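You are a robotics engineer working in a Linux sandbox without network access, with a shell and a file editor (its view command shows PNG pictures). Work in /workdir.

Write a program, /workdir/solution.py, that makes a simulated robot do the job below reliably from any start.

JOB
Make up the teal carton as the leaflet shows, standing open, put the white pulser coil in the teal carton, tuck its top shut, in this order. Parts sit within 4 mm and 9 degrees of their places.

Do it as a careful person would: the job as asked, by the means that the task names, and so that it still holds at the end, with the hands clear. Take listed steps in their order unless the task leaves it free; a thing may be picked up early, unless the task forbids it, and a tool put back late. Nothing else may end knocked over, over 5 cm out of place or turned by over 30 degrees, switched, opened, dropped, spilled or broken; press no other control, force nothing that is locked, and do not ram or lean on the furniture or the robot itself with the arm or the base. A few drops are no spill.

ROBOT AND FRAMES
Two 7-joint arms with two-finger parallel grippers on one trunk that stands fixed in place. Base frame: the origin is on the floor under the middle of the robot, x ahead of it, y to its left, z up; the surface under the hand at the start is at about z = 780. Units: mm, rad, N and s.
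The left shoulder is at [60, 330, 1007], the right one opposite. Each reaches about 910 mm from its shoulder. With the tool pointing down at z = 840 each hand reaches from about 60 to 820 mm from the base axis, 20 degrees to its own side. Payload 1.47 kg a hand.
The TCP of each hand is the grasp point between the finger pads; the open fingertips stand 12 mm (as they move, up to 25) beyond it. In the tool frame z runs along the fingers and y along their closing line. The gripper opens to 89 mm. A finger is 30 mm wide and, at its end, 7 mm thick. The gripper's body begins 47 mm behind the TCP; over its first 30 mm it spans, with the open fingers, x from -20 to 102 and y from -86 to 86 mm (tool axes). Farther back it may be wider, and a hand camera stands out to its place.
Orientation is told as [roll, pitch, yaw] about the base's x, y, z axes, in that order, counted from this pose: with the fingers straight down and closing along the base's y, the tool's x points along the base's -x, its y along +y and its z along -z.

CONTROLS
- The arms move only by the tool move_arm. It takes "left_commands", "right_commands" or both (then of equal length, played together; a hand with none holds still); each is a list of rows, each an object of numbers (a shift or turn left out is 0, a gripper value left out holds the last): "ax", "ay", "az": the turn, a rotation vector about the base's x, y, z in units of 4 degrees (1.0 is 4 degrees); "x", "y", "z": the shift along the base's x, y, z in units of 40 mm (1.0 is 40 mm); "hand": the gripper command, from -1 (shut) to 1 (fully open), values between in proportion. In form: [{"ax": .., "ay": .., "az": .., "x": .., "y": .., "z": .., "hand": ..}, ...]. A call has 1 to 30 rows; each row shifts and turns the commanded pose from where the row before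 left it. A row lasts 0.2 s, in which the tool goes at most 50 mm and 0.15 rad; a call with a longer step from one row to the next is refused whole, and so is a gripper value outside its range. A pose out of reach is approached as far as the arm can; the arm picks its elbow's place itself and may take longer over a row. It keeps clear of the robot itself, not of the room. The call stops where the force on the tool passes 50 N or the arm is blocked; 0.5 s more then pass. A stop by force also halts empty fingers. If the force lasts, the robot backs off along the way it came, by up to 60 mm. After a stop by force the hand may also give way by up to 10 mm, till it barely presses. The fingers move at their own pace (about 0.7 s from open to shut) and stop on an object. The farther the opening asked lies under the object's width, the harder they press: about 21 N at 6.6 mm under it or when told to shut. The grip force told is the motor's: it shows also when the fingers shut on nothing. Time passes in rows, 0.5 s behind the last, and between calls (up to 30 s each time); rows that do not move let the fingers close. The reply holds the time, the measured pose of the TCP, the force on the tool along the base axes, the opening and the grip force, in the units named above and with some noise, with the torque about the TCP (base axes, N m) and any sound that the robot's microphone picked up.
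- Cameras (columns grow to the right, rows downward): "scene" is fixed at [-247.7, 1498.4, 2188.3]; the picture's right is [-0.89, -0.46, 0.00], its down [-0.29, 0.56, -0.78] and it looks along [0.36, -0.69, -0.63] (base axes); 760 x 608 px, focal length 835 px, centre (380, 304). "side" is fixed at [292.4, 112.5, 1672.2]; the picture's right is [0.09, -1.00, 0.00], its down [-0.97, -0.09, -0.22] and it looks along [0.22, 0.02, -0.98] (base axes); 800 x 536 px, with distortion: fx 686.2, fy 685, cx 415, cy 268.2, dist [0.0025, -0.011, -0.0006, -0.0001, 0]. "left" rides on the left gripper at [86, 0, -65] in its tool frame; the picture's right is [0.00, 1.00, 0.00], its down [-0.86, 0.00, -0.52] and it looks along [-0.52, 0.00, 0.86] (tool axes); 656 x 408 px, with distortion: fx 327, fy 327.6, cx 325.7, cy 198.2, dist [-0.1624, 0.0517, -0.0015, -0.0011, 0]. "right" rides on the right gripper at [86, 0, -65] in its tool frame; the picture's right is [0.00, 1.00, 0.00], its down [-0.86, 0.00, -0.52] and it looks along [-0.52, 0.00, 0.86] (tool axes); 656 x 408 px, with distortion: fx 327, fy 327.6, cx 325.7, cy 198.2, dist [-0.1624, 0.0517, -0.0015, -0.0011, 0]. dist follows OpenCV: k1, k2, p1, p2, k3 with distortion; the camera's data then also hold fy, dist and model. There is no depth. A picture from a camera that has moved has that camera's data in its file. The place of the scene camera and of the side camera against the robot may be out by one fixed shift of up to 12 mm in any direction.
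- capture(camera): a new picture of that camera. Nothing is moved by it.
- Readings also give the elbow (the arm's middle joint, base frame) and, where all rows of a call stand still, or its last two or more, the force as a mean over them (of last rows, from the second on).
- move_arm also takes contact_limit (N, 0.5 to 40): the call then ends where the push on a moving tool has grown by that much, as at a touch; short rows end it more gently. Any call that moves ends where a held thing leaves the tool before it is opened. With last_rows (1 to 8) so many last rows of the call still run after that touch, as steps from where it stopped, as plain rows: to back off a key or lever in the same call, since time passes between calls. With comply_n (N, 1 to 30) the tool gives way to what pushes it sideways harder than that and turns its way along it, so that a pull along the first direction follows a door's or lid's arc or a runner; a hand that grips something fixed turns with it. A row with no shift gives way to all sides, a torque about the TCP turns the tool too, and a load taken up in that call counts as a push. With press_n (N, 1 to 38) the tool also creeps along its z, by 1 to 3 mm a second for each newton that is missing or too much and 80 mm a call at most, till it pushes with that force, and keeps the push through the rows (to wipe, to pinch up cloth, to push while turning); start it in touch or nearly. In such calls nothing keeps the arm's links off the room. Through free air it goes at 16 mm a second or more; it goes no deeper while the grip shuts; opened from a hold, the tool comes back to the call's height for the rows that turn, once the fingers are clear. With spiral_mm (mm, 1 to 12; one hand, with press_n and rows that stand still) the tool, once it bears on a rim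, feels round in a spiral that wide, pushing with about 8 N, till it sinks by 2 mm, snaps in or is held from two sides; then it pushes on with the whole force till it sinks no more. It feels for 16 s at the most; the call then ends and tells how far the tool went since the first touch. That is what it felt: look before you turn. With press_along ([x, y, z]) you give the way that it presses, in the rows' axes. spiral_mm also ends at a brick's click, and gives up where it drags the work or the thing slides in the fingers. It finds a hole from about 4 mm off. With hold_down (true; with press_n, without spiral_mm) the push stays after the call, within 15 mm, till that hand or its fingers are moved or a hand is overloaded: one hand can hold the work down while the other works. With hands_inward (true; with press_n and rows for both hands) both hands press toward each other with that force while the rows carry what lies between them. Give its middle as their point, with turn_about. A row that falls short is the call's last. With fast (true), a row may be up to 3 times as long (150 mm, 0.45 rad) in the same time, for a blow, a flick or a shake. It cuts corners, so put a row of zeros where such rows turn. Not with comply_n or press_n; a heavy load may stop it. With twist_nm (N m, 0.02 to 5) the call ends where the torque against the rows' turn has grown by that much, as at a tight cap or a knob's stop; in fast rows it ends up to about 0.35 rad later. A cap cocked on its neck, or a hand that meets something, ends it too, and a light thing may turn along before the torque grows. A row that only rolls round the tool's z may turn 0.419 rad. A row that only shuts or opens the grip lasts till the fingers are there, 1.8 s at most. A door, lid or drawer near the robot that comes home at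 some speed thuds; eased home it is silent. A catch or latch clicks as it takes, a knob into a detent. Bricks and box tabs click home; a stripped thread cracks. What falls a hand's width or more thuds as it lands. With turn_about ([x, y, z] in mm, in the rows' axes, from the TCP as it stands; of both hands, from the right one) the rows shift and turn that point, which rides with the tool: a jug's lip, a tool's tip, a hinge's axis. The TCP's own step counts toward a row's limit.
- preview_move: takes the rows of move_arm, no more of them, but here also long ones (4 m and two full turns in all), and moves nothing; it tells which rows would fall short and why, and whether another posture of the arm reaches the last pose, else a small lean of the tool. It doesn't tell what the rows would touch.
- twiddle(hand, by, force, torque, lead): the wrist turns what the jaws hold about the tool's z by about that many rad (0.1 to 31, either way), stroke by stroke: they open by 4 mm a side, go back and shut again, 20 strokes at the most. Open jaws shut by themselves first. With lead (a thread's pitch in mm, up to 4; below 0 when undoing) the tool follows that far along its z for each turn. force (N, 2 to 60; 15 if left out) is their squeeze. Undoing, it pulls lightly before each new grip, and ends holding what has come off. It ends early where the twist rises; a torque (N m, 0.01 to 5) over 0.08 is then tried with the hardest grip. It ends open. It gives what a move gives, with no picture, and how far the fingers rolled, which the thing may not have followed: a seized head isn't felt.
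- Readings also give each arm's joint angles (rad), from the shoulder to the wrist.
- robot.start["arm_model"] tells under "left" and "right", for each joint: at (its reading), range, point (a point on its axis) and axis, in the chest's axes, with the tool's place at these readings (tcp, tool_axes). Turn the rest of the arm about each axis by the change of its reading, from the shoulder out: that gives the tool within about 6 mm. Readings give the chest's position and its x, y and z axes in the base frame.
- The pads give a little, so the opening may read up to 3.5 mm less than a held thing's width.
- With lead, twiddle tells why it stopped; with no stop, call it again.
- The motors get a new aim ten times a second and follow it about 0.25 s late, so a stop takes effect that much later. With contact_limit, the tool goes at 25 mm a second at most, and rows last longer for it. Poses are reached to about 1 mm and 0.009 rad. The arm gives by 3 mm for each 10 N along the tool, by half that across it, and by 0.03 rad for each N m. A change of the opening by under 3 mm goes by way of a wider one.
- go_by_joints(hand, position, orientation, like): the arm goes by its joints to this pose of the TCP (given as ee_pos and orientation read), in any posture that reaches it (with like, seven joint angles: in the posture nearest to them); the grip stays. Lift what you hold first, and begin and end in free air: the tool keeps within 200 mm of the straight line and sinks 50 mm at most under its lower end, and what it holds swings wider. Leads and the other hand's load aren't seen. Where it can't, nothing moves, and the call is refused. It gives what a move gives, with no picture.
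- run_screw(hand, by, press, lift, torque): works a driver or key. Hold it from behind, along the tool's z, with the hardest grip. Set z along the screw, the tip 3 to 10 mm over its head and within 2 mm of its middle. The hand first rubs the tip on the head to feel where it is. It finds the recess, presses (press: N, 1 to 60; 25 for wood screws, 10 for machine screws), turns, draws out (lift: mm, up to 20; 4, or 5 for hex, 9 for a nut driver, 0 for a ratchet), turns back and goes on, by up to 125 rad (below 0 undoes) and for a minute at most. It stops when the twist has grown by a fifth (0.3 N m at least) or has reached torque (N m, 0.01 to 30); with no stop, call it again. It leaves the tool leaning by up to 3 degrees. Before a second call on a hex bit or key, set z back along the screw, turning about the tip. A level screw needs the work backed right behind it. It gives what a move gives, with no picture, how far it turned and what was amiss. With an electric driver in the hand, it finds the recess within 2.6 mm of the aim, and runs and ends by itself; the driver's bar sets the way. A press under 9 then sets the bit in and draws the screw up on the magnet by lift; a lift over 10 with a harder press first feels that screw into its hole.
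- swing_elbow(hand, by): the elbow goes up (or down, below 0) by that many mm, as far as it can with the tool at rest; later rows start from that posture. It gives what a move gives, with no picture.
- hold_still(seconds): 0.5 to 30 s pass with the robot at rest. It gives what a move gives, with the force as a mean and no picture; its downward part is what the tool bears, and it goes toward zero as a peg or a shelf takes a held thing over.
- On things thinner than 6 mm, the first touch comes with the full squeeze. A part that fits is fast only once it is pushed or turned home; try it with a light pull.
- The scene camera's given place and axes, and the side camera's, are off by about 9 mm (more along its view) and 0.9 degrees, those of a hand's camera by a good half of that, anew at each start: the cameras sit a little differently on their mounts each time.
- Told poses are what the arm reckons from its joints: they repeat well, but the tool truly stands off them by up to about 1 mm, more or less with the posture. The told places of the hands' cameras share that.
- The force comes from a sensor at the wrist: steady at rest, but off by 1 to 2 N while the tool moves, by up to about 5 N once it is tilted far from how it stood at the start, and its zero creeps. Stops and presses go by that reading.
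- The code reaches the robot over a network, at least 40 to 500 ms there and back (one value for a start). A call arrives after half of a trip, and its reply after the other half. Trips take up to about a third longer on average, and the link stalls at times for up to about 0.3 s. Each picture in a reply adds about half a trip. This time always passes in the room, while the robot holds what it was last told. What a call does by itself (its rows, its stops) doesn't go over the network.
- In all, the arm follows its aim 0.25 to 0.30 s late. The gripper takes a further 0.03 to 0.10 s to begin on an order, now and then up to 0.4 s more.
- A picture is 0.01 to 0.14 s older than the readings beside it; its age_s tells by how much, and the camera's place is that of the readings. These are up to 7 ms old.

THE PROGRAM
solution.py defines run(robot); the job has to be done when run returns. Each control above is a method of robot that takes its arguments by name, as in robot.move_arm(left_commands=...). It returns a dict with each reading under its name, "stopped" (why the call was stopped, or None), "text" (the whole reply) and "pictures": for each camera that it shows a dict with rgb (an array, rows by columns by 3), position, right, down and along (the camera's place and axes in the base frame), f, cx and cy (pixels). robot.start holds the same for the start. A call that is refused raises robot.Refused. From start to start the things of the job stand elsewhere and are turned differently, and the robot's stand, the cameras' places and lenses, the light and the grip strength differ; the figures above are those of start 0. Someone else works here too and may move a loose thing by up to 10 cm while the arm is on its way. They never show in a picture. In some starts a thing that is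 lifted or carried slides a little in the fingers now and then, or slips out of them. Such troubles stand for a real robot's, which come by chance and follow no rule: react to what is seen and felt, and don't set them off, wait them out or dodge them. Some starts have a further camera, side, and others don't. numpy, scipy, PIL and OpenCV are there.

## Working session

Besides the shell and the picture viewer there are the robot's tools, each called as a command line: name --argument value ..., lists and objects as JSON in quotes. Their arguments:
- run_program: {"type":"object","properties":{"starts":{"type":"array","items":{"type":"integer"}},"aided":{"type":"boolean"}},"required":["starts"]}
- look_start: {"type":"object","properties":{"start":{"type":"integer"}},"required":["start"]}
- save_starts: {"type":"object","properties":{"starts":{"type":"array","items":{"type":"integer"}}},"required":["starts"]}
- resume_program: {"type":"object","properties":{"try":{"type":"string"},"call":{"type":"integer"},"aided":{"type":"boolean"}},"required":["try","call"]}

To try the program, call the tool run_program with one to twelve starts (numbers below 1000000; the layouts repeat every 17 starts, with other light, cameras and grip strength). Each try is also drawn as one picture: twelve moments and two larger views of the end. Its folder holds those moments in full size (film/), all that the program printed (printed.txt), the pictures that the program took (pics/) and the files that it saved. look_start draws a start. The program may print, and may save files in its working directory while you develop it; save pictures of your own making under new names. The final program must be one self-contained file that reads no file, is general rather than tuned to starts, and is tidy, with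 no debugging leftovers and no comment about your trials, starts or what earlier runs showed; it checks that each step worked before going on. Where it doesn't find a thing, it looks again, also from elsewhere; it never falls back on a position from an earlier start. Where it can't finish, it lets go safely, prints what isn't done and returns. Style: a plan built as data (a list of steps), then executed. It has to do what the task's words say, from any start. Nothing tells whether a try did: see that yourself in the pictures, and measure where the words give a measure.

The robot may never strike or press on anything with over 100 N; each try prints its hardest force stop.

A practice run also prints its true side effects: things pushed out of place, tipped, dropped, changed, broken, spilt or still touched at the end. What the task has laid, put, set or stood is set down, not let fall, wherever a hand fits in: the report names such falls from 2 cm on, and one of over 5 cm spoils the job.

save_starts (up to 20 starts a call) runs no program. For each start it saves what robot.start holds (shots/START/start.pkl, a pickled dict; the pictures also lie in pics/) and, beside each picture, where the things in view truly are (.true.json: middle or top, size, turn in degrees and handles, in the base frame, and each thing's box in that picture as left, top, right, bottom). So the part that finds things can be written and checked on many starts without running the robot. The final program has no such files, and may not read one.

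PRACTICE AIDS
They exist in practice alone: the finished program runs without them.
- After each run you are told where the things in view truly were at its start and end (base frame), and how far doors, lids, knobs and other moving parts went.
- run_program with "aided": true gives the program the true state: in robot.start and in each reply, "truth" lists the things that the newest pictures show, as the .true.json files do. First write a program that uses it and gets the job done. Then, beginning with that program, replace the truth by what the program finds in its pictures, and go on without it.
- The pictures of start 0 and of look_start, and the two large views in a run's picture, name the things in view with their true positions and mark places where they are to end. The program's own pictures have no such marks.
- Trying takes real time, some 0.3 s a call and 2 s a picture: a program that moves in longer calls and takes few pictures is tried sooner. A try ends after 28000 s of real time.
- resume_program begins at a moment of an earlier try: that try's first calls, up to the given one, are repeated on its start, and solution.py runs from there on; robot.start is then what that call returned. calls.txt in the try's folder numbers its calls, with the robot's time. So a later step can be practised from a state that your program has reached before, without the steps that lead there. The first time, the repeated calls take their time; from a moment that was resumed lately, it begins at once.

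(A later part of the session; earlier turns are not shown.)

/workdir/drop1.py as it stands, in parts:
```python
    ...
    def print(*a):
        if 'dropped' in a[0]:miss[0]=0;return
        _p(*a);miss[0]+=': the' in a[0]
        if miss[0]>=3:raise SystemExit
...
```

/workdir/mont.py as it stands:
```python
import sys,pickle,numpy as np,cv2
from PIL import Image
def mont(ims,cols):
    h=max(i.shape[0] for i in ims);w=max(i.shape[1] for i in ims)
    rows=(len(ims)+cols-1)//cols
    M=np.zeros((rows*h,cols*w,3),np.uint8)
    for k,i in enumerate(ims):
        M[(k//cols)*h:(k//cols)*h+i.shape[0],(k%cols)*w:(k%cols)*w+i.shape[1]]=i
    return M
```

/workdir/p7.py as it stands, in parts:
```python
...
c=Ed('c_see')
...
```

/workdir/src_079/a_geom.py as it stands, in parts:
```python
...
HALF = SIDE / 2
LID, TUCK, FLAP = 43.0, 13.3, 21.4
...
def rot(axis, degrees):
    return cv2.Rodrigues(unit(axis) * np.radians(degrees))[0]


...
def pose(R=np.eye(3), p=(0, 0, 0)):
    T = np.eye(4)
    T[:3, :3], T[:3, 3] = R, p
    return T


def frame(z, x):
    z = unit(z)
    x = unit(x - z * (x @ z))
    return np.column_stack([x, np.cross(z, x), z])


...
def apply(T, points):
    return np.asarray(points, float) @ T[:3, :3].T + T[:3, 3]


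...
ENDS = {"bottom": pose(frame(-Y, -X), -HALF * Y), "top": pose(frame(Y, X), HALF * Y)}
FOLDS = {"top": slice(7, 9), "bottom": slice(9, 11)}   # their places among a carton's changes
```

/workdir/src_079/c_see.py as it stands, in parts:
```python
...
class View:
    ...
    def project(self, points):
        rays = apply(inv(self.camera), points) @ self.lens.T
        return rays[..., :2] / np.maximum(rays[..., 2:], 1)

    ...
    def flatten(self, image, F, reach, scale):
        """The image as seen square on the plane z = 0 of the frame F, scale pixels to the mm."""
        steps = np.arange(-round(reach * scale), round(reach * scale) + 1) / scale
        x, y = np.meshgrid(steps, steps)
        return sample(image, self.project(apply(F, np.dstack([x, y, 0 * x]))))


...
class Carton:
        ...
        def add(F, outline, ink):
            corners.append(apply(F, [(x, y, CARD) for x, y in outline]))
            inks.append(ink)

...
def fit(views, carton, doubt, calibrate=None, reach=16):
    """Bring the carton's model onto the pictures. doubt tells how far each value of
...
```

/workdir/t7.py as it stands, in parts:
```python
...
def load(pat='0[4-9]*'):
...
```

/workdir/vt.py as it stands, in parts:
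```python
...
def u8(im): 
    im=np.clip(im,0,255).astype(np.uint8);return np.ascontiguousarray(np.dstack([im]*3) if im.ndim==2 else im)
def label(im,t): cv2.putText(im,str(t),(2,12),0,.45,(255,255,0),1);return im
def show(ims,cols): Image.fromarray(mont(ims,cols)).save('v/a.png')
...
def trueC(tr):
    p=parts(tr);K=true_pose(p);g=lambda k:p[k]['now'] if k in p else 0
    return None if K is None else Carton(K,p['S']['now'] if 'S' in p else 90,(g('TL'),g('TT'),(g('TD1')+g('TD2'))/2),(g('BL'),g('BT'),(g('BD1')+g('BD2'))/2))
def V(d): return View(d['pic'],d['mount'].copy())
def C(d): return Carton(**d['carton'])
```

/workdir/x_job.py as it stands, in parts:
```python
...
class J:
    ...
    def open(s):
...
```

resume_program --try "079_start40" --call 79 --aided true

```text
start 40: the program ran to its end; ended at 164 s after 31 calls; force stops 0; side effects: teal carton is still touched; teal carton  back is still touched; picture: runs/080_start40/film.png
truly, at the start (base frame, mm): white pulser coil middle [583.0, 18.0, 790.0], turned 40.0 degrees; teal carton top [516.0, 143.0, 819.0], turned 150.0 degrees; back box flap middle [565.0, -194.0, 915.0], turned to -18.0 degrees (shut 90.0, open -18.0); top tuck middle [524.0, 245.0, 802.0], turned to 0.0 degrees (shut 90.0, open 0.0); left box flap middle [456.0, -280.0, 912.0], turned to -18.0 degrees (shut 90.0, open -18.0); top lid middle [510.0, 221.0, 802.0], turned to 0.0 degrees (shut 90.0, open 0.0); sealed carton middle [495.0, -233.0, 850.0], turned 0.0 degrees; carton panel middle [488.0, 183.0, 802.0], turned to 6.0 degrees (shut 0.0, open 90.0); side panel middle [488.0, 183.0, 799.0], turned to 6.0 degrees (shut 0.0, open 90.0); top far-side dust flap middle [541.0, 189.0, 800.0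], turned to 0.0 degrees (shut 90.0, open 0.0); carton panel middle [526.0, 161.0, 800.0], turned to 6.0 degrees (shut 0.0, open 90.0); sealed carton middle [542.0, -233.0, 850.0], turned 0.0 degrees; bottom label-side dust flap middle [471.0, 155.0, 799.0], turned to -0.0 degrees (shut 90.0, open 0.0); blank rest middle [510.0, 170.0, 789.0], turned -120.0 degrees; sealed carton middle [495.0, -280.0, 850.0], turned 0.0 degrees; bottom far-side dust flap middle [511.0, 132.0, 799.0], turned to 0.0 degrees (shut 90.0, open 0.0)
truly, at the end (base frame, mm): teal carton middle [542.0, -1.0, 949.0], turned -67.0 degrees; white pulser coil middle [583.0, 18.0, 790.0], turned 40.0 degrees; teal carton top [522.0, -10.0, 970.0], turned -67.0 degrees; carton panel middle [513.0, 10.0, 949.0], turned to 89.6 degrees (shut 0.0, open 90.0); bottom far-side dust flap middle [518.0, 1.0, 974.0], turned to 73.0 degrees (shut 90.0, open 0.0); carton panel middle [501.0, -19.0, 949.0], turned to 89.6 degrees (shut 0.0, open 90.0); top far-side dust flap middle [512.0, 10.0, 917.0], turned to 0.0 degrees (shut 90.0, open 0.0); bottom label-side dust flap middle [525.0, -21.0, 971.0], turned to 93.3 degrees (shut 90.0, open 0.0); side panel middle [531.0, -31.0, 949.0], turned to 89.6 degrees (shut 0.0, open 90.0); bottom lid middle [533.0, -5.0, 992.0], turned to 26.1 degrees (shut 90.0, open 0.0); top label-side dust flap middle [532.0, -30.0, 917.0], turned to -0.0 degrees (shut 90.0, open 0.0); top lid middle [501.0, -19.0, 905.0], turned to -0.1 degrees (shut 90.0, open 0.0); bottom tuck middle [522.0, -10.0, 1004.0], turned to 130.0 degrees (shut 90.0, open 0.0); top tuck middle [501.0, -19.0, 877.0], turned to 0.0 degrees (shut 90.0, open 0.0); back box flap middle [565.0,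 -194.0, 915.0], turned to -18.0 degrees (shut 90.0, open -18.0); blank rest middle [510.0, 170.0, 789.0], turned -120.0 degrees
truly, parts that move: back box flap turns from 90 (shut) to -18 (open) degrees: -18 at the start, -18 to -18 on the way, -18 at the end; top tuck turns from 90 (shut) to 0 (open) degrees: 0 at the start, 0 to 0 on the way, 0 at the end; left box flap turns from 90 (shut) to -18 (open) degrees: -18 at the start, -18 to -18 on the way, -18 at the end; top lid turns from 90 (shut) to 0 (open) degrees: 0 at the start, -0.1 to 0.2 on the way, -0.1 at the end; carton panel turns from 0 (shut) to 90 (open) degrees: 6 at the start, 6 to 6 on the way, 6 at the end; side panel turns from 0 (shut) to 90 (open) degrees: 6 at the start, 6 to 134.4 on the way, 89.6 at the end; top far-side dust flap turns from 90 (shut) to 0 (open) degrees: 0 at the start, 0 to 0 on the way, 0 at the end; carton panel turns from 0 (shut) to 90 (open) degrees: 6 at the start, 6 to 6 on the way, 6 at the end
t124 f2 2.8,77.0 g7 -29/62/50/88
t126 f2 11.0,69.4 g86 -29/62/50/88
t127 f2 11.2,69.4 g86 -29/62/50/88
t129 f2 11.4,4.9 g86 -29/62/70/88
t133 f2 11.4,23.3 g38 -3/62/51/88
t134 f2 10.1,3.2 g38 3/62/82/88
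t135 f2 9.8,2.4 g27 34/62/85/93
t138 f2 32.6,9.0 g34 64/62/86/93
t140 f2 35.5,-4.1 g80 31/62/76/93
t142 f2 27.0,-4.8 g80 31/62/76/93
t144 f2 1.5,37.5 g80 22/93/69/93
t146 f2 4.0,17.4 g81 39/130/79/93
t148 f2 31.4,-4.3 g80 22/130/70/93
t150 f2 25.1,-4.4 g80 22/130/70/93
t151 f2 24.4,-4.2 g80 22/130/70/93
t152 f2 23.8,-4.2 g80 22/130/70/93
t153 f2 23.5,-4.1 g80 22/130/70/93
t154 f2 23.4,-4.0 g80 22/130/70/93
t155 f2 23.4,-3.9 g80 22/130/70/93
t155 f2 22.3,-4.3 g80 22/130/69/93
t157 f2 29.1,34.1 g80 22/130/69/93
t159 f2 4.2,20.7 g80 22/130/69/93
t161 f2 5.0,1.2 g80 27/130/83/93
t163 f2 5.1,59.7 g80 26/130/73/93
t164 f2 39.7,75.8 g80 26/130/73/93
79 tuckb: lid-27(-29) [64/62/86/93 64(62) lean11.0 F2.8 22.0/130.0] lid27(26)
calls 110 t 164
```

```bash
cd /workdir
cat > t43.py <<'E'
from vt import *
import shutil
S=[]
for r in sorted(glob.glob('runs/0[5-7]*_start*')):
    if r[5:8]>'076':continue
    for tag,end in(('tuckb','bottom'),('tuckt','top')):
        for f in sorted(glob.glob(r+f'/d_*_{tag}.pkl')):
            d=pickle.load(open(f,'rb'))
            if d['side']!='right' or not 15<d['gaps'][1]<30.5:continue
            T=trueC(d['truth'])
            if not T:continue
            lid,tuck,_=getattr(T,end)
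            if 48<lid<75 and 80<tuck<112 and np.linalg.norm(d['right'][:3,3]-T.K[:3,3])<70:S.append((f,end,lid,tuck))
pickle.dump(S,open('v/vpose.pkl','wb'));print(len(S),len({s[0].split('/')[1] for s in S}))
ims=[];seen=set()
for f,end,lid,tuck in S[::-1]:
    k=(f.split('/')[1],end)
    if k in seen or not 94<tuck<103:continue
    seen.add(k);d=pickle.load(open(f,'rb'));v=V(d);E=C(d).K@ENDS[end]
    m=v.project(apply(E,(17,20,10))).round().astype(int)
    im=u8(v.rgb[m[1]-30:m[1]+30,m[0]-30:m[0]+30]*1.3);ims.append(label(cv2.resize(im,None,fx=5,fy=5,interpolation=cv2.INTER_CUBIC),f'{k[0]} {end[0]} {lid:.0f}/{tuck:.1f}'))
show(ims[:15],5)
E
python3 t43.py
```

```text
232 30
```

View /workdir/v/a.png

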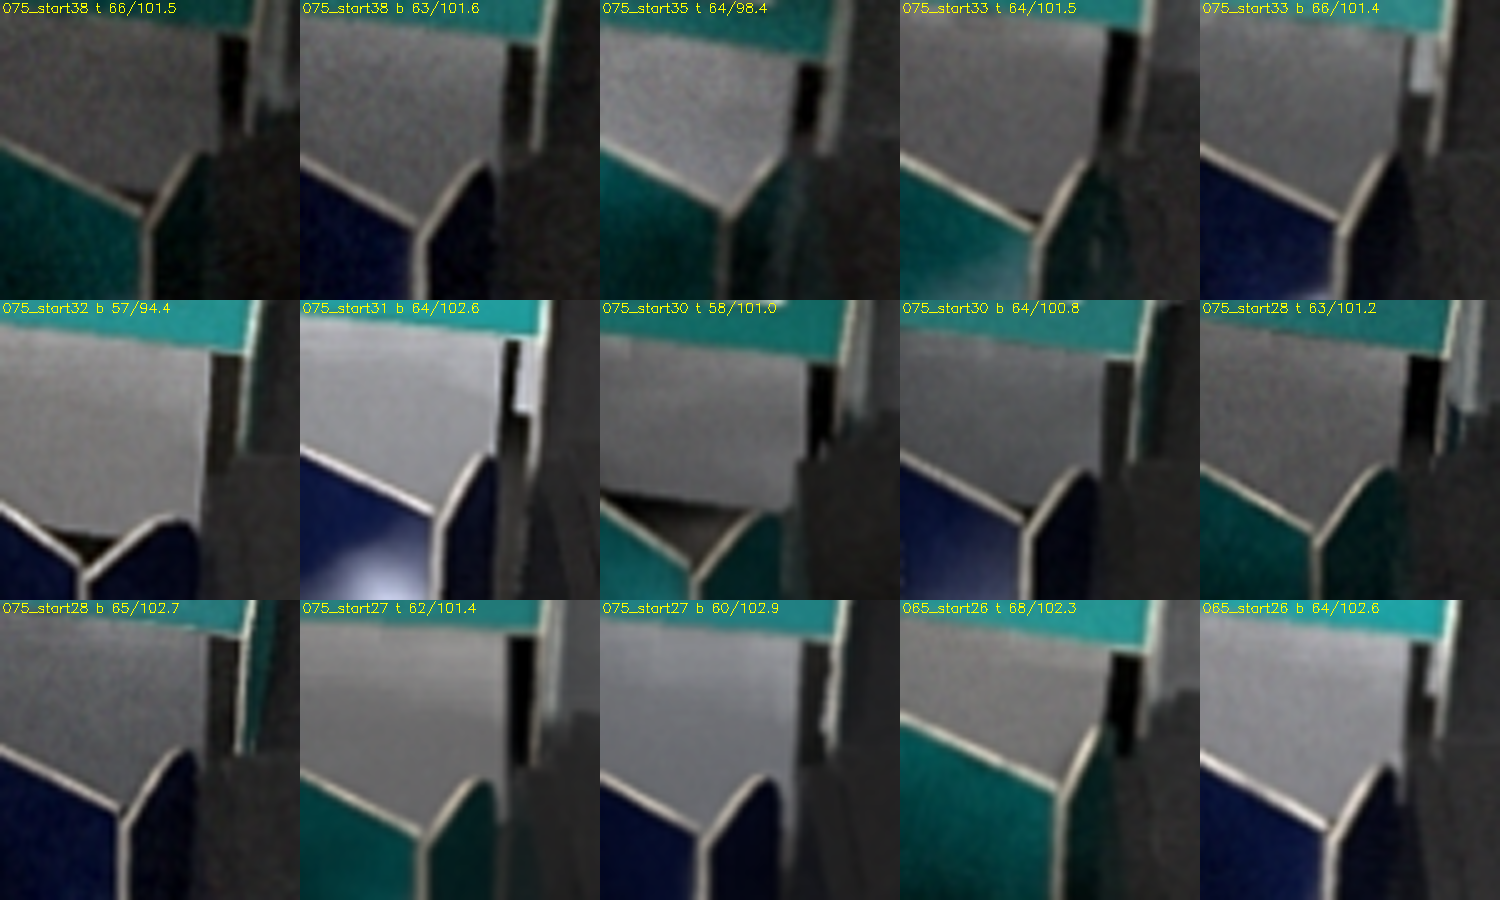

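```bash
cd /workdir; cat > t44.py <<'E'
from vt import *
ims=[]
for r in sorted(glob.glob('runs/07[59]_start*')):
  for tag,end in(('tuckb','bottom'),('tuckt','top')):
    for f in sorted(glob.glob(r+f'/d_*_{tag}.pkl'))[:4]:
        d=pickle.load(open(f,'rb'));T=trueC(d['truth'])
        if d['side']!='right' or not T or not 31<d['gaps'][1]<36:continue
        lid,tuck,_=getattr(T,end)
        if tuck>60:continue
        v=V(d);dd=np.r_[1.5,1,1,1,1,1,2,0,0,0,0];dd[FOLDS[end]]=1,.5;c=fit([v],T,dd,reach=10)[0];lid,tuck,_=getattr(c,end)
        F=c.K@ENDS[end]@pose(rot(Y,lid),(-HALF,0,.5))@pose(rot(Y,tuck),(0,0,LID))@pose(frame(-X,Z),(-.3,-14,6))
        F=c.K@ENDS[end]@pose(rot(Y,lid),(-HALF,0,.5))@pose(rot(Y,tuck),(0,0,LID))@pose(np.column_stack([Z,Y,-X]),(-.3,16,6))
        im=u8(v.flatten(v.rgb,F,10,14)*1.5)
        for k in range(-10,11,2):im[140+14*k-(k==10),::7]=(255,0,0) if k else (255,255,0);im[::7,140+14*k-(k==10)]=(255,0,0) if k else (255,255,0)
        ims.append(label(im,f[5:16]+end[0]))
show(ims[:10],5)
E
python3 t44.py
```

```text
(no output)
```

```bash
cd /workdir && wc -l src/*.py && cat src/d_job.py
```

```text
  127 src/a_geom.py
  163 src/b_arm.py
  459 src/c_see.py
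  715 src/d_job.py
   66 src/e_plan.py
  120 src/z_dev.py
 1650 total


# ---------------------------------------------------------------- the job

def holder_grip(pitch, tip):
    """The left TCP in the carton frame: fingers on front and back, the hand pitched toward the top."""
    return tips(BASE, rot(X, -pitch) @ frame(-Z, Y), tip, SIDE)[0]


def across(lean=0, away=0):
    """The right hand in an end frame, closing across the lid's hinge; it leans toward the
    tuck's side and away from the left hand."""
    return rot(X, -away) @ frame(rot(Y, lean) @ -Z, Y)


def facing(point, distance, yaw, lean=0, aside=0):
    """A hand that points at a place from that far, leaning toward its camera's side and across."""
    R = rot(Z, yaw) @ rot(Y, lean) @ rot(X, aside) @ down(0)
    return pose(R, point - R @ (25, 0, distance))


ALONG = frame(-Z, -X)                  # the right hand closing along the lid's hinge
CARRY, STEADY = holder_grip(15, (0, -3.5, -4)), holder_grip(25, (0, -3.5, 9))
UPRIGHT = pose(frame(Y, -X))           # the carton on its spot, the top lid's hinge away from the robot
INVERTED = pose(rot(X, -90))
CLEAR = pose(rot(X, -3), (0, 4, 0.6))  # keeps the right hand off the left one's camera
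BETWEEN = pose(rot(X, -5), (0, -2, 1))     # the same, with the fingers between the upright dust flaps
REACHING = pose(rot(X, -8), (0, 1, 0.6))   # the same, with the fingertips low
HOLDING = pose(rot(X, -8), (0, -4, 1.3))   # the same, with a fingertip on both dust flaps
ENTRY = 98                             # a tuck bent this far just passes the wall
PAD_LEAN = 11.0                        # the lean of a finger's pad on the rim that bends it so far
STATION = 170                          # the carton is made up this high over the table
SHOULDER = {"left": np.array([60, 330]), "right": np.array([60, -330])}
LOOKOUTS = ((0, (530, -20)), (30, (520, 170)), (-20, (560, -140)), (-70, (520, -20)))
CARTON, COIL = Load(SIDE, "find the carton"), Load(COIL_WIDE, "find the coil")
SIDELONG = (-0.34, -0.29, -0.17, 2.5, 1.03, 1.47, -2.24)   # the left arm with its hand level
PARKING = {"left": (pose(down(0), (380, 380, 1110)), (0.3, 0.15, 0.05, 2.0, 0.0, 1.0, 0.4)),
           "right": (pose(down(0), (400, -300, 1100)), (0.7, 0.2, 0.0, 1.6, 0.0, 1.3, 0.5))}


class Job:
    def __init__(self, robot):
        self.link = Link(robot)
        self.left, self.right = Arm(self.link, "left"), Arm(self.link, "right")
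        self.views = [View(robot.start["pictures"][arm.side], arm.mount)
                      for arm in (self.right, self.left) if arm.side in robot.start["pictures"]]
        self.carton = None             # as last seen
        self.rest = self.table = self.coil = self.spot = self.station = None
        self.grip = CARRY              # the left TCP in the carton frame
        self.E = None                  # the end being worked on
        self.coil_grip = None          # the right TCP where it took the coil, and its lean
        self.packed = False            # whether the coil is in the carton
        self.pad_lean = dict.fromkeys(ENDS, PAD_LEAN)

    def park(self, arm):
        arm.rise(TABLE + 220)
        arm.swing(*PARKING[arm.side])

    def look_around(self, *likely):
        """Pictures of the table from one place after another, those of the likely places first."""
        self.park(self.right)
        self.park(self.left)
        for yaw, place in chain(((0, place[:2]) for place in likely), LOOKOUTS):
            yield self.right.look(facing(np.r_[place, TABLE], 215, yaw, -22, 15 * (place[1] > 100)))

    def set_down(self, arm, T):
        """Put a hand's load on the table with the TCP at T, and take the hand away."""
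        arm.lower(T)
        arm.release(arm.load.width + 18)
        arm.back_off(85, step=15)

    # ------------------------------------------------------------ finding things

    def find_blank(self):
        for view in chain(() if self.carton else self.views, self.look_around()):
            matches = [search(view, [lying(place, yaw, 6) for yaw in range(0, 360, 10)], 24, 4)
                       for place in patches(view, TABLE + REST)]
            score, blank = max(matches, key=lambda match: match[0], default=(0, None))
            if score > 0.45:
                self.carton, share = fit([view], blank, (1, 5, 5, 6, 0, 0, 0, 3))
                if share > 0.6:
                    self.park(self.left)
                    return
        raise Setback("the flat carton is not in sight")

    def calibrate(self, arm, poses):
        """Solve the place of a hand's camera, and that of the blank, from several views of it."""
        views = [arm.look(T) for T in poses]
        blank, share = fit(views, self.carton, (0.5, 12, 12, 4, 1, 1, 1, 3), arm.mount, reach=40)
        if share < 0.6:
            arm.mount[:] = 0
            self.park(arm)
            raise Setback("the flat carton is not where it was", "find the blank")
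        arm.mount[:3] -= finger_miss(views, arm.pose, arm.gap) * arm.pose[:3, 2] @ views[-1].told[:3, :3]
        self.carton = fit(views, blank, (2, 2, 2, 1, 1, 1, 1, 3), reach=4)[0]

    def survey(self):
        place, arm = self.carton.K[:3, 3], self.right
        toward = heading(place[:2] - SHOULDER["right"])
        self.park(arm)
        way = rot(Z, toward) @ rot(Y, -30) @ -Z
        poses = [pose(frame(way, rot(Z, toward + yaw) @ X), place - 150 * way) for yaw in (-95, -10, 75)]
        self.calibrate(arm, poses)
        self.rest = level(self.carton.K)
        views = self.views[:1] + list(islice(self.look_around(), 2))
        self.table = TableMap(views, place)
        self.find_coil(views)
        self.choose_spot()
        self.park(arm)

    def find_coil(self, views=(), likely=(), skip=()):
        """Pick out likely places in wide views, and look at each from close by."""
        arm, seen = self.right, list(skip)
        rest = apply(self.rest, [(x, 0, PIN_TOP) for x in (-25, 0, 25)])
        for view in chain(views, self.look_around(*likely)):
            for score, F in spot_coil(view, pose(p=(550, 0, TABLE + PIN_TOP)), 330, 12):
                place = F[:3, 3]
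                if score < 0.06 or self.table.at(self.table.to_edge, place)[0] < 15:
                    continue
                if all(np.linalg.norm(place - other) > 25 for other in chain(seen, rest)):
                    seen.append(place)
                    toward = heading(place[:2] - SHOULDER["right"])
                    score, F = spot_coil(arm.look(facing(place, 135, toward, -18)), pose(p=place), 30)[0]
                    if score > 0.14:
                        self.coil = F
                        return
        raise Setback("the coil is not in sight")

    def recover_coil(self):
        """Look for a lost coil in the carton, then under the hand, then all over the table."""
        under = self.right.aim[:3, 3]
        self.right.rise(TABLE + 150)
        if self.sight_contents():
            return "steady the carton"
        self.find_coil(likely=[under], skip=[self.carton.K[:3, 3]])
        return "pick up the coil"

    def look_from_three_sides(self, place):
        toward, views = heading(place[:2] - SHOULDER["right"]), []
        for turn, lean in ((-130, 32), (0, 5), (120, 32)):
            self.right.turn_to(facing(place, 180, toward + turn, lean), strict=False)
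            views.append(self.right.look())
        return views

    def find_carton(self):
        """Find a carton that was dropped or moved, and see how it has come to rest."""
        last = self.left.aim if self.carton.K[2, 3] > TABLE + 60 else self.carton.K
        last, seen = np.r_[last[:2, 3], TABLE + HALF], []
        self.park(self.right)
        self.park(self.left)
        nearby = self.look_from_three_sides(last)   # from above, an open carton shows no print
        for view in chain(nearby, self.look_around()):
            for place in sorted(patches(view, TABLE + HALF), key=lambda place: np.linalg.norm(place - last)):
                off = np.linalg.norm(place - last)
                if off > 350 or self.table.at(self.table.to_tall, place)[0] < 3:
                    continue
                if all(np.linalg.norm(place - other) > 30 for other in seen):
                    seen.append(place)
                    views = nearby if off < 40 else self.look_from_three_sides(place)
                    carton, score = locate(views, self.carton, place)
                    if score > 0.4:
                        return self.take_up(carton)
        raise Setback("the carton is not in sight")

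    def take_up(self, carton):
        """Bring the hands to a carton that was found again; tells how to go on with it."""
        self.carton = carton
        if carton.upright:
            return "restand the carton"
        if self.packed:
            raise Setback("the carton has fallen over with the coil in it")
        self.park(self.right)
        self.left.turn_to((pose(down(heading(carton.K[:3, 1])), carton.K[:3, 3] + 150 * Z), 76))
        return "lift the carton"

    def choose_spot(self):
        """The place for the carton that leaves both hands the most room, near the rest, and the
        station: a place in the air near it where the right hand reaches well."""
        def lack(have, need):
            return np.maximum(need - have, 0)

        places = np.array([(x, y, TABLE) for x in range(455, 720, 6) for y in range(-250, 250, 6)])
        rest = apply(self.rest, [(x, y, 0) for x in (-40, 0, 45) for y in (-22, 22)])
        reach = {side: np.linalg.norm(places[:, :2] - SHOULDER[side], axis=1) for side in SHOULDER}
        table, options = self.table, []
        for yaw in (-8, -2, 5, 14, 23):
            R = rot(Z, yaw)
            near = (np.r_[rest, [self.coil[:3, 3]]] - places[:, None]) @ R
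            apart = np.linalg.norm(near[..., :2], axis=2)
            lane = np.hypot(lack(55, abs(near[..., 0])), lack(70, abs(near[..., 1] - 90)))
            to_edge = table.at(table.to_edge, places)
            hemmed = 5 * lack(to_edge, 40) + 0.35 * lack(to_edge, 90) + 5 * lack(750, reach["left"])
            for behind, need in ((-100, 80), (-80, 75), (0, 112), (100, 80), (200, 45), (300, 15)):
                hemmed += 2 * lack(table.at(table.to_tall, places + R @ Y * behind), need)
            cost = hemmed + 5 * lack(645, reach["right"])
            cost += 3 * lack(apart[:, :-1].min(1), 75) + 3 * lack(lane[:, :-1].min(1), 8)
            cost += 2 * lack(apart[:, -1], 95) + 2 * lack(lane[:, -1], 22)
            cost += 1.5 * lack(self.coil_grips(places, R @ X)[1].max(0), 18)
            cost += 0.03 * np.linalg.norm(places - self.rest[:3, 3], axis=1) + 0.1 * abs(yaw - 12)
            spot = places[cost.argmin()]
            aloft = hemmed + 20 * lack(585, reach["right"]) + 0.1 * np.linalg.norm(places - spot, axis=1)
            options.append((cost.min(), pose(R, spot), pose(R, places[aloft.argmin()] + STATION * Z)))
        _, self.spot, self.station = min(options, key=lambda option: option[0])

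    # ------------------------------------------------------------ opening the blank

    def sight_blank(self):
        place, yaw = self.carton.K[:3, 3], heading(self.carton.K[:3, 1])
        self.park(self.left)
        self.calibrate(self.left, [facing(place, 115, turn, lean)
                                   for turn, lean in ((yaw - 170, -18), (yaw - 85, -18), (yaw, 12), (yaw, -15))])
        self.rest = level(self.carton.K)

    def open_blank(self):
        """Squeeze the blank by its folded edges and bend it past square, so that it stays open."""
        arm, R, blank = self.left, down(90), self.carton
        diagonal = blank.K[:3, :3] @ rot(Y, blank.corner / 2) @ Z
        slope = np.degrees(np.arctan(diagonal[2] / (diagonal @ level(blank.K)[:3, 0])))
        edge, thick = SIDE * np.cos(np.radians(blank.corner / 2)), SIDE * np.sin(np.radians(blank.corner))
        deep = 13 if blank.corner < 15 else np.clip(thick - 5, 4, 11)   # half open, it is reached over the rest's rib
        D = level(blank.K) @ pose(rot(Y, -slope), (REST + thick / 2) * Z)   # x runs from one folded edge to the other
        if np.linalg.norm((blank.K - self.rest)[:2, 3]) > 45 or blank.K[2, 3] < D[2, 3] - 7:
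            raise Setback("the flat carton has slid off its rest")
        astray = apply(inv(self.rest), blank.K[:3, 3])[0]
        if blank.corner < 15 and astray > 4:
            return self.draw_back(astray)

        def near_finger(out, z, lean):
            return tips(D, rot(Y, -lean) @ R, (-edge - out, 0, z), OPEN, -1)

        def both(x, z, lean, gap):
            leaning = rot(Y, -lean) @ R
            return tips(self.rest, leaning, np.array([x, 0, z]) + 10.5 * leaning[:, 2], gap)

        arm.hover(near_finger(7, 70, 15), near_finger(5, 19, 15))
        for last in (False, True):
            seen, share = fit([arm.look()], blank, (1, 4, 4, 3, 1, 1, 3, 3))
            if share < 0.4 or np.linalg.norm((seen.K - blank.K)[:3, 3]) > 4:
                raise Setback("the flat carton has moved", "find the blank" if blank.corner < 15 else "find the carton")
            if not last:
                arm.move(near_finger(3.5, -deep, 15), step=5, contact_limit=3)
        arm.move(near_finger(-4.5, -deep, 15), near_finger(-4.5, -deep, 6.5), near_finger(-4.5, -min(deep, 11), 0.5),
                 step=5, turn=0.03, contact_limit=6)
        arm.grip(37)
        rises = [shift(arm.aim, D[:3, :3] @ by) for by in ((0, 0, 3), (0, 0, 7), (8, 0, 39 - thick / 2))]
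        arm.attempt(*rises, both(24, 58, 2, 37), step=45)
        arm.attempt(both(22, 57, 12, 37), both(18.8, 54.6, 22, 37), step=10)
        self.link.wait(1)
        arm.move(both(19, 50, 22, 48), both(17, 46, 20, 58), both(14, 44, 12, 68), both(14, 44, 0, 76),
                 step=10, turn=0.05)
        self.link.wait(1)
        self.carton = lying(apply(self.rest, (14, 0, 0)), heading(self.rest[:3, 0]), 90)
        arm.hover(shift(arm.aim, 45 * Z))

    def draw_back(self, astray):
        """Draw a flat blank that has slid along its rest back by its far edge."""
        def far_finger(out, z):
            return tips(self.rest, rot(Y, 10) @ down(90), (SIDE + out, 0, REST + z), OPEN, 1)

        arm = self.left
        arm.hover(far_finger(astray - 10, 80))
        arm.move(far_finger(astray + 5, 20), far_finger(astray + 5, -6), far_finger(1.5, -6), step=5, contact_limit=3)
        arm.hover(far_finger(3, 5), far_finger(3, 80))
        self.carton = lying(self.rest[:3, 3], heading(self.rest[:3, 0]), 6)
        return "measure the blank"

    def lift_carton(self):
        """Take the lying carton by its upright walls and bring it to the station, bottom up."""
        arm, believed = self.left, self.carton
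        place, yaw = believed.K[:3, 3], heading(believed.K[:3, 1])
        views = [arm.look((facing(place, 95, yaw, 10, aside), 76)) for aside in (-28, 0)]
        carton, score = refit(views, believed)
< truncated lines 281-436 >
...ding()
        T = self.carton.K @ STEADY
        out = self.carton.K[:3, 2]
        left.hover((shift(T, 45 * out + 10 * Z), 62))
        left.move(shift(T, 18 * out), T, step=10)
        self.take_hold(STEADY)
        self.inspect("top", (1.5, 1, 3, 1, 1, 1))

    # ------------------------------------------------------------ the flaps of one end

    def trace(self, *stops, step, offset=CLEAR):
        """Lead the right hand's fingertips through stops of lean, x, z, opening and finger."""
        self.right.move(*[tips(self.E @ offset, across(lean), (x, 0, z), gap, finger)
                          for lean, x, z, gap, finger in stops], step=step, turn=0.08)

    def crease(self, end):
        """Take the tuck between the fingers and swing the lid back under it, which bends the tuck in."""
        arm, hinge = self.right, np.array([-HALF, 0, 0.5])
        E = self.E @ CLEAR
        arm.hover(tips(E, across(), hinge + 75 * Z, 56))
        arm.move(tips(E, across(), hinge + 45 * Z, 6.5)[0], step=10)
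        arm.grip(6.5)
        path = ((-12, 8, 6), (-25, 15, 6), (-38, 22, 6), (-50, 27, 5), (-61, 30, 3))
        arm.move(*[tips(E, across(lean), hinge + rot(Y, lid) @ Z * LID - across(lean) @ (0, aside, 2), 6.5, -1)
                   for lid, lean, aside in path], step=5)
        arm.grip(16)
        arm.back_off(50, step=8)
        if self.sight_folds(end)[1] < 35:
            raise Setback("the tuck is not creased")

    def sight_folds(self, end):
        """The angles of a lid that stands up or leans back, and of its tuck."""
        view = self.right.look(tips(self.E @ CLEAR, across(), (-45, -15, 85), 16))
        self.carton = folds(view, self.carton, end)
        return getattr(self.carton, end)[:2]

    def lay_back(self):
        """Bend the top lid far back, out of the coil's and the fingers' way."""
        if self.sight_folds("top")[0] > -10:
            self.unbend("top")
        self.trace((22, -8, 60, 6.5, -1), (22, -12, 29, 6.5, -1), step=20, offset=BETWEEN)
        self.trace((22, -24, 23, 6.5, -1), (20, -31, 13, 6.5, -1), step=4, offset=BETWEEN)
        self.trace((10, -38, 6, 6.5, -1), (-2, -43, 0.3, 6.5, -1), step=4)
        self.link.wait(2)
        self.trace((10, -38, 6, 6.5, -1), step=10)
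        self.trace((20, -30, 14, 6.5, -1), (22, -18, 28, 6.5, -1), (10, -10, 65, 16, -1), step=10, offset=BETWEEN)
        self.carton = replace(self.carton, top=(-72, *self.carton.top[1:]))

    def widen(self):
        """Bend the weak top dust flap outward, so that the coil's foot gets past it."""
        arm = self.right
        arm.hover(tips(self.E, across(), (2, -1.5, 60), 6.5))
        arm.move(tips(self.E, across(), (2, -1.5, 12), 6.5), step=12)
        arm.move(tips(self.E, across(), (2, 15.5, 12), 6.5), step=4)
        self.link.wait(1)
        arm.hover(tips(self.E, across(), (2, 8, 14), 6.5), tips(self.E, across(), (2, 8, 65), 16), step=12)
        self.carton = replace(self.carton, top=(*self.carton.top[:2], -25))

    def pinch_flaps(self):
        """Sweep both bottom dust flaps inward at once, and press them flat, the stiff one the deeper."""
        arm, E = self.right, self.E
        arm.hover(tips(E, ALONG, (3, 0, 60), 58))
        arm.move(tips(E, ALONG, (3, 0, 9), 58), step=15)
        arm.grip(8)
        arm.move(*[tips(E, rot(X, 6) @ ALONG, (3, 0, z), 8) for z in (5, 1.9)], step=3)
        self.link.wait(2)
        arm.hover(tips(E, ALONG, (3, 0, 65), 8), step=15)
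        self.carton = replace(self.carton, bottom=(*self.carton.bottom[:2], 60))

    def push_flaps(self):
        """Fold the top dust flaps one by one with a corner of the shut fingers."""
        arm = self.right

        def corner(away, y, z, side):
            R = across(away=away)
            return tips(self.E, R, np.array([2, y, z]) + side * 15 * R[:, 0], 8)

        arm.hover(corner(0, 38, 45, 1), step=20)
        arm.move(corner(0, 38, 14, 1), corner(0, 28, 14, 1), step=6)
        arm.move(corner(0, 16, 11, 1), corner(0, 8, 6, 1), corner(0, 3, 3, 1), step=3)
        self.link.wait(1)
        arm.move(corner(0, 3, 35, 1), corner(35, -28, 32, -1), step=20)
        arm.move(corner(35, -28, 16, -1), step=6)
        arm.move(corner(35, -18, 13, -1), corner(35, -11, 7, -1), corner(35, -8, -1.5, -1), step=3)
        self.link.wait(2)
        arm.hover(corner(35, -8, 30, -1), tips(self.E, across(), (0, 0, 65), 8), step=15)
        self.carton = replace(self.carton, top=(*self.carton.top[:2], 60))

    def sight_lid(self, end, view=None):
        """Tells whether an end is tucked shut, and notes the angles of its lid and tuck."""
        view, believed = view or self.inspect(end)[0], getattr(self.carton, end)[0]
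        upright = min(believed, 0)     # till it leans over, only its blank inside shows
        for lean in (20, -20, None):   # glare may hide its print from one side
            self.carton = folds(view, self.carton, end, [*range(90, 17, -4), upright], (0, 70, ENTRY))
            lid, tuck, _ = getattr(self.carton, end)
            if lid > 10 or believed < 10 or not lean:
                return lid > 84 and tuck > 45
            view = self.right.look(tips(self.E, across(lean, 8), (1.6 * lean, -10, 85), self.right.opening))

    def bring_lid_over(self):
        """One finger lifts the lid along its arc and tips it over while the other holds the dust flaps down."""
        self.trace((-9, -74, 58, 86, -1), step=25, offset=REACHING)
        self.right.grip(86)
        self.trace((-9, -74, -7, 86, -1), step=10, offset=REACHING)
        self.trace((-9, -63.5, -7, 79, -1), (-5, -62.8, 1, 79, -1), (-2, -60, 11, 79, -1), (0, -54.5, 19, 71, -1),
                   (0, -43.5, 26, 56, -1), (4, -26, 28, 38, -1), step=5, offset=REACHING)
        self.trace((12, 10, 3.5, 38, 1), step=5, offset=HOLDING)
        self.trace((15, 10, 3.5, 26.5, 1), step=2.5, offset=HOLDING)
        self.trace((13, -4, 22, 30.5, -1), (10, 0, 16.5, 34, -1), (3, -1, 10.8, 34, -1), step=4)

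    def pads(self, lean, *stops):
        """Waypoints for the open right hand: the far corner of its finger on the tuck's side at
        stops of x and z, with the pad leaning in toward the lid."""
        R = frame((np.tan(np.radians(lean)), -0.14, -1), rot(Z, 3) @ Y)
        return [tips(self.E, R, np.array([x, 13, z]) - 15 * R[:, 0], 80, 1) for x, z in stops]

    def aim_tuck(self, end):
        """Push the tuck's edge in with a leaning pad till the rim stops the finger. The lean sets
        how far that bends the tuck."""
        arm, lean = self.right, self.pad_lean[end]
        doubt = np.r_[1.5, 1, 1, 1, 1, 1, 2, 0, 0, 0, 0]
        doubt[FOLDS[end]] = 5, 15
        view, guess = arm.look(), replace(self.carton, **{end: (65, getattr(self.carton, end)[1], 80)})
        self.carton = fit([view], guess, doubt, reach=10)[0]
        self.E = self.carton.K @ ENDS[end]
        if cut_edges(view, self.E)[1] > ENTRY + 2:
            raise Setback("the tuck is bent too far")
        self.E[:3, :3] = (self.held @ ENDS[end])[:3, :3]
        arm.move(*self.pads(4, (36, 16)), *self.pads(lean, (36, -4)), step=10)
        arm.move(*self.pads(lean, (27.5, -4)), step=2)
        arm.move(*self.pads(lean, (32, -4), (32, 38), (2, 38)), step=12)
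        arm.move(*self.pads(lean, (2, 14.5)), step=3)
        arm.move(*self.pads(lean, (2, 31), (32, 31), (32, -4)), step=12)
        arm.move(*self.pads(lean, (26, -4)), step=2)
        self.link.wait(0.5)
        free = arm.force
        for x in np.arange(25, 19, -0.4):
            arm.move(*self.pads(lean, (x, -4)))
            if (arm.force - free) @ self.E[:3, 0] > 1.6:
                break
        arm.move(*self.pads(lean, (30, -4), (30, 35)), step=8)

    def unbend(self, end):
        """Lead the lid back by the tuck's edge, and push that edge outward: the tuck opens again."""
        self.trace((5, 26, 12, 30, 1), (0, 26, 50, 30, 1), (0, 33, 45, 6.5, -1), (0, 33, 3, 6.5, -1), step=10)
        path = ((0, 20, 3), (0, 12, 8), (0, 3.5, 21), (3, -12.7, 30), (8, -31, 30), (12, -45, 23),
                (15, -53, 13.5), (15, -65, 20.5))
        self.trace(*[(lean, x + 7, z, 6.5, -1) for lean, x, z in path], step=5)
        self.link.wait(1)
        self.trace((15, -50, 25, 6.5, -1), (5, -35, 65, 6.5, -1), step=10)
        self.carton = replace(self.carton, **{end: (-45, 70, getattr(self.carton, end)[2])})

    def tuck(self, end):
        arm = self.right
        self.sight_lid(end)
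        lid = getattr(self.carton, end)[0]
        if lid < 78:
            if lid > -5:
                self.unbend(end)
            self.bring_lid_over()
            self.aim_tuck(end)
        arm.hover(*self.pads(3, (5, 35), (5, 22)), step=12)
        arm.attempt(*self.pads(3, (5, 1)), step=2, contact_limit=5)
        blocked = arm.pose[2, 3] > self.pads(3, (5, 6))[0][0][2, 3]
        arm.hover(*self.pads(3, (5, 60)), step=15)
        self.carton = replace(self.carton, **{end: (72 if blocked else 90, ENTRY, 90)})
        if blocked or not self.sight_lid(end):
            self.pad_lean[end] += 1.3
            raise Setback("the lid is not tucked in")
        self.carton = replace(self.carton, **{end: (90, ENTRY, 90)})

    # ------------------------------------------------------------ the coil

    def coil_grips(self, middles, toward_lid):
        """Ways to take the coil by its sides, as yaw and lean, and the room that each leaves
        beside a carton standing at each of these places."""
        def distance(points, others):
            return np.linalg.norm((points[:, None] - others)[..., :2], axis=2).min(0)

        first = wrap(heading(self.coil[:3, 0]) + 30, 180) - 30
        ways, rooms = [(yaw, lean) for lean in (0, -12) for yaw in (first, first + 180) if yaw < 175], []
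        for yaw, lean in ways:
            T = pose(rot(Z, yaw) @ rot(Y, lean) @ down(0), self.coil[:3, 3])
            fingers = apply(T, [(0, y, 0) for y in (-38, -15, 15, 38)])
            body = apply(T, [(102, 0, -62), (60, 0, -62), (0, 60, -62), (0, -60, -62)])
            room = np.minimum(distance(fingers, middles) - 50,
                              distance(np.r_[fingers, body], middles + 45 * toward_lid) - 44)
            clear = self.table.at(self.table.to_tall, body).min() - 8
            rooms.append(np.minimum(room, min(2 * clear, 20)) + 0.4 * lean - 0.01 * abs(yaw + 70))
        return ways, np.array(rooms)

    def pick_coil(self):
        if self.packed:
            return "steady the carton"
        arm = self.right
        arm.hover(shift(arm.aim, 25 * Z))
        ways, rooms = self.coil_grips(self.carton.K[None, :3, 3], -self.carton.K[:3, 0])
        if rooms.max() < 0:
            self.choose_spot()
            if np.linalg.norm((self.standing - self.carton.K)[:3, 3]) > 15:
                raise Setback("the coil lies too near the carton", "restand the carton")
        yaw, lean = ways[rooms.argmax()]
        R = rot(Z, yaw) @ rot(Y, lean) @ down(0)
        floor = self.coil[:3, 3] - PIN_TOP * Z
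        arm.turn_to(tips(BASE, R, floor + 110 * Z, 40))
        for height, slack in ((50, 8), (9, 2.5)):
            stopped = arm.attempt(tips(BASE, R, floor + height * Z, 40), step=12, contact_limit=4 if height < 20 else 40)
            score, F = spot_coil(arm.look(), self.coil, 30)[0]
            off = inv(self.coil) @ F
            if score < (0.07 if np.linalg.norm(off[:3, 3]) < slack else 0.14):
                raise Setback("the coil has been moved", "find the coil")
            self.coil = F
            floor = F[:3, 3] - PIN_TOP * Z
            if stopped or np.linalg.norm(off[:3, 3]) > slack or abs(wrap(heading(off[:3, 0]), 180)) > 10:
                raise Setback("the coil is not between the fingers")
        arm.seize(COIL, 14)
        self.coil_grip = arm.aim, lean
        arm.hover(shift(arm.aim, 30 * Z), shift(arm.aim, 85 * Z))

    def put_coil_back(self):
        arm, T = self.right, self.coil_grip[0]
        arm.rise(TABLE + 130, step=10)
        arm.turn_to(shift(T, 85 * Z))
        self.set_down(arm, T)

    def put_coil(self):
        """Lower the coil along the flap that was bent outward, and let it go as deep as the fingers fit in."""
        arm = self.right

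        def over(y, z, away=self.coil_grip[1]):
            return tips(self.carton.K @ ENDS["top"], across(away=away), (0, y, z), COIL_WIDE)[0]

        arm.turn_to(over(10, 60, 10))
        carton, share = fit([arm.look()], self.carton, (3, 0.3, 3, 0.2, 3, 0.2), reach=10)
        if share < 0.35:
            self.put_coil_back()
            raise Setback("the carton does not stand where it was put", "find the carton")
        if np.linalg.norm((carton.K - self.carton.K)[:3, 3]) > 3:
            self.carton = carton
        arm.hover(over(4, 50), over(4, 34), step=15)
        arm.attempt(over(4, 22), over(0.5, 16), over(0.5, -4.5), step=4, contact_limit=3)
        if arm.pose[2, 3] > over(0, 2.5)[2, 3]:
            raise Setback("the coil does not go into the carton")
        arm.release(COIL_WIDE + 4)
        arm.hover(shift(arm.aim, 25 * Z), shift(arm.aim, 70 * Z), step=8)
        if not self.sight_contents():
            raise Setback("the coil is not seen in the carton", "find the coil")

    def sight_contents(self):
        """Tells whether the coil stands in the carton."""
        arm, E = self.right, self.carton.K @ ENDS["top"]
        arm.turn_to(tips(E, across(), (0, -58, 62), arm.opening))
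        score, F = spot_coil(arm.look(), pose(p=[*E[:2, 3], TABLE + PIN_TOP + 2]), 12)[0]
        self.packed = score > 0.08
        if self.packed:
            self.coil = F
        return self.packed

    # ------------------------------------------------------------ ending

    def finish(self):
        self.let_go()
        if not self.sight_lid("top", self.sight_standing()):
            raise Setback("the top has sprung open", "steady the carton")
        self.right.hover(shift(self.right.aim, 60 * Z))

    def clear_hands(self):
        """After a setback, lift the right hand clear, and the left one if it has come out empty."""
        with suppress(Setback):
            self.right.rise(min(self.right.pose[2, 3] + 70, TABLE + 300), step=15)
            if not self.left.load:
                self.left.grip(max(self.left.opening, 62))
                self.left.attempt(shift(self.left.pose, -50 * self.left.pose[:3, 2]), step=15)

    def give_up(self):
        """Set down what the hands hold, and take them away."""
        left, right = self.left, self.right
        with suppress(Setback):
            if right.load == COIL:
                self.put_coil_back()
            elif right.load:
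                self.set_down(right, tips(self.standing @ ENDS["top"], ALONG, (0, 0, -8.5), SIDE)[0])
            self.park(right)
        with suppress(Setback):
            if left.load and self.held[2, 1] > 0.5:
                self.stand()
            elif left.load:
                self.set_down(left, shift(self.spot, (HALF + 1) * Z) @ CARRY)
```

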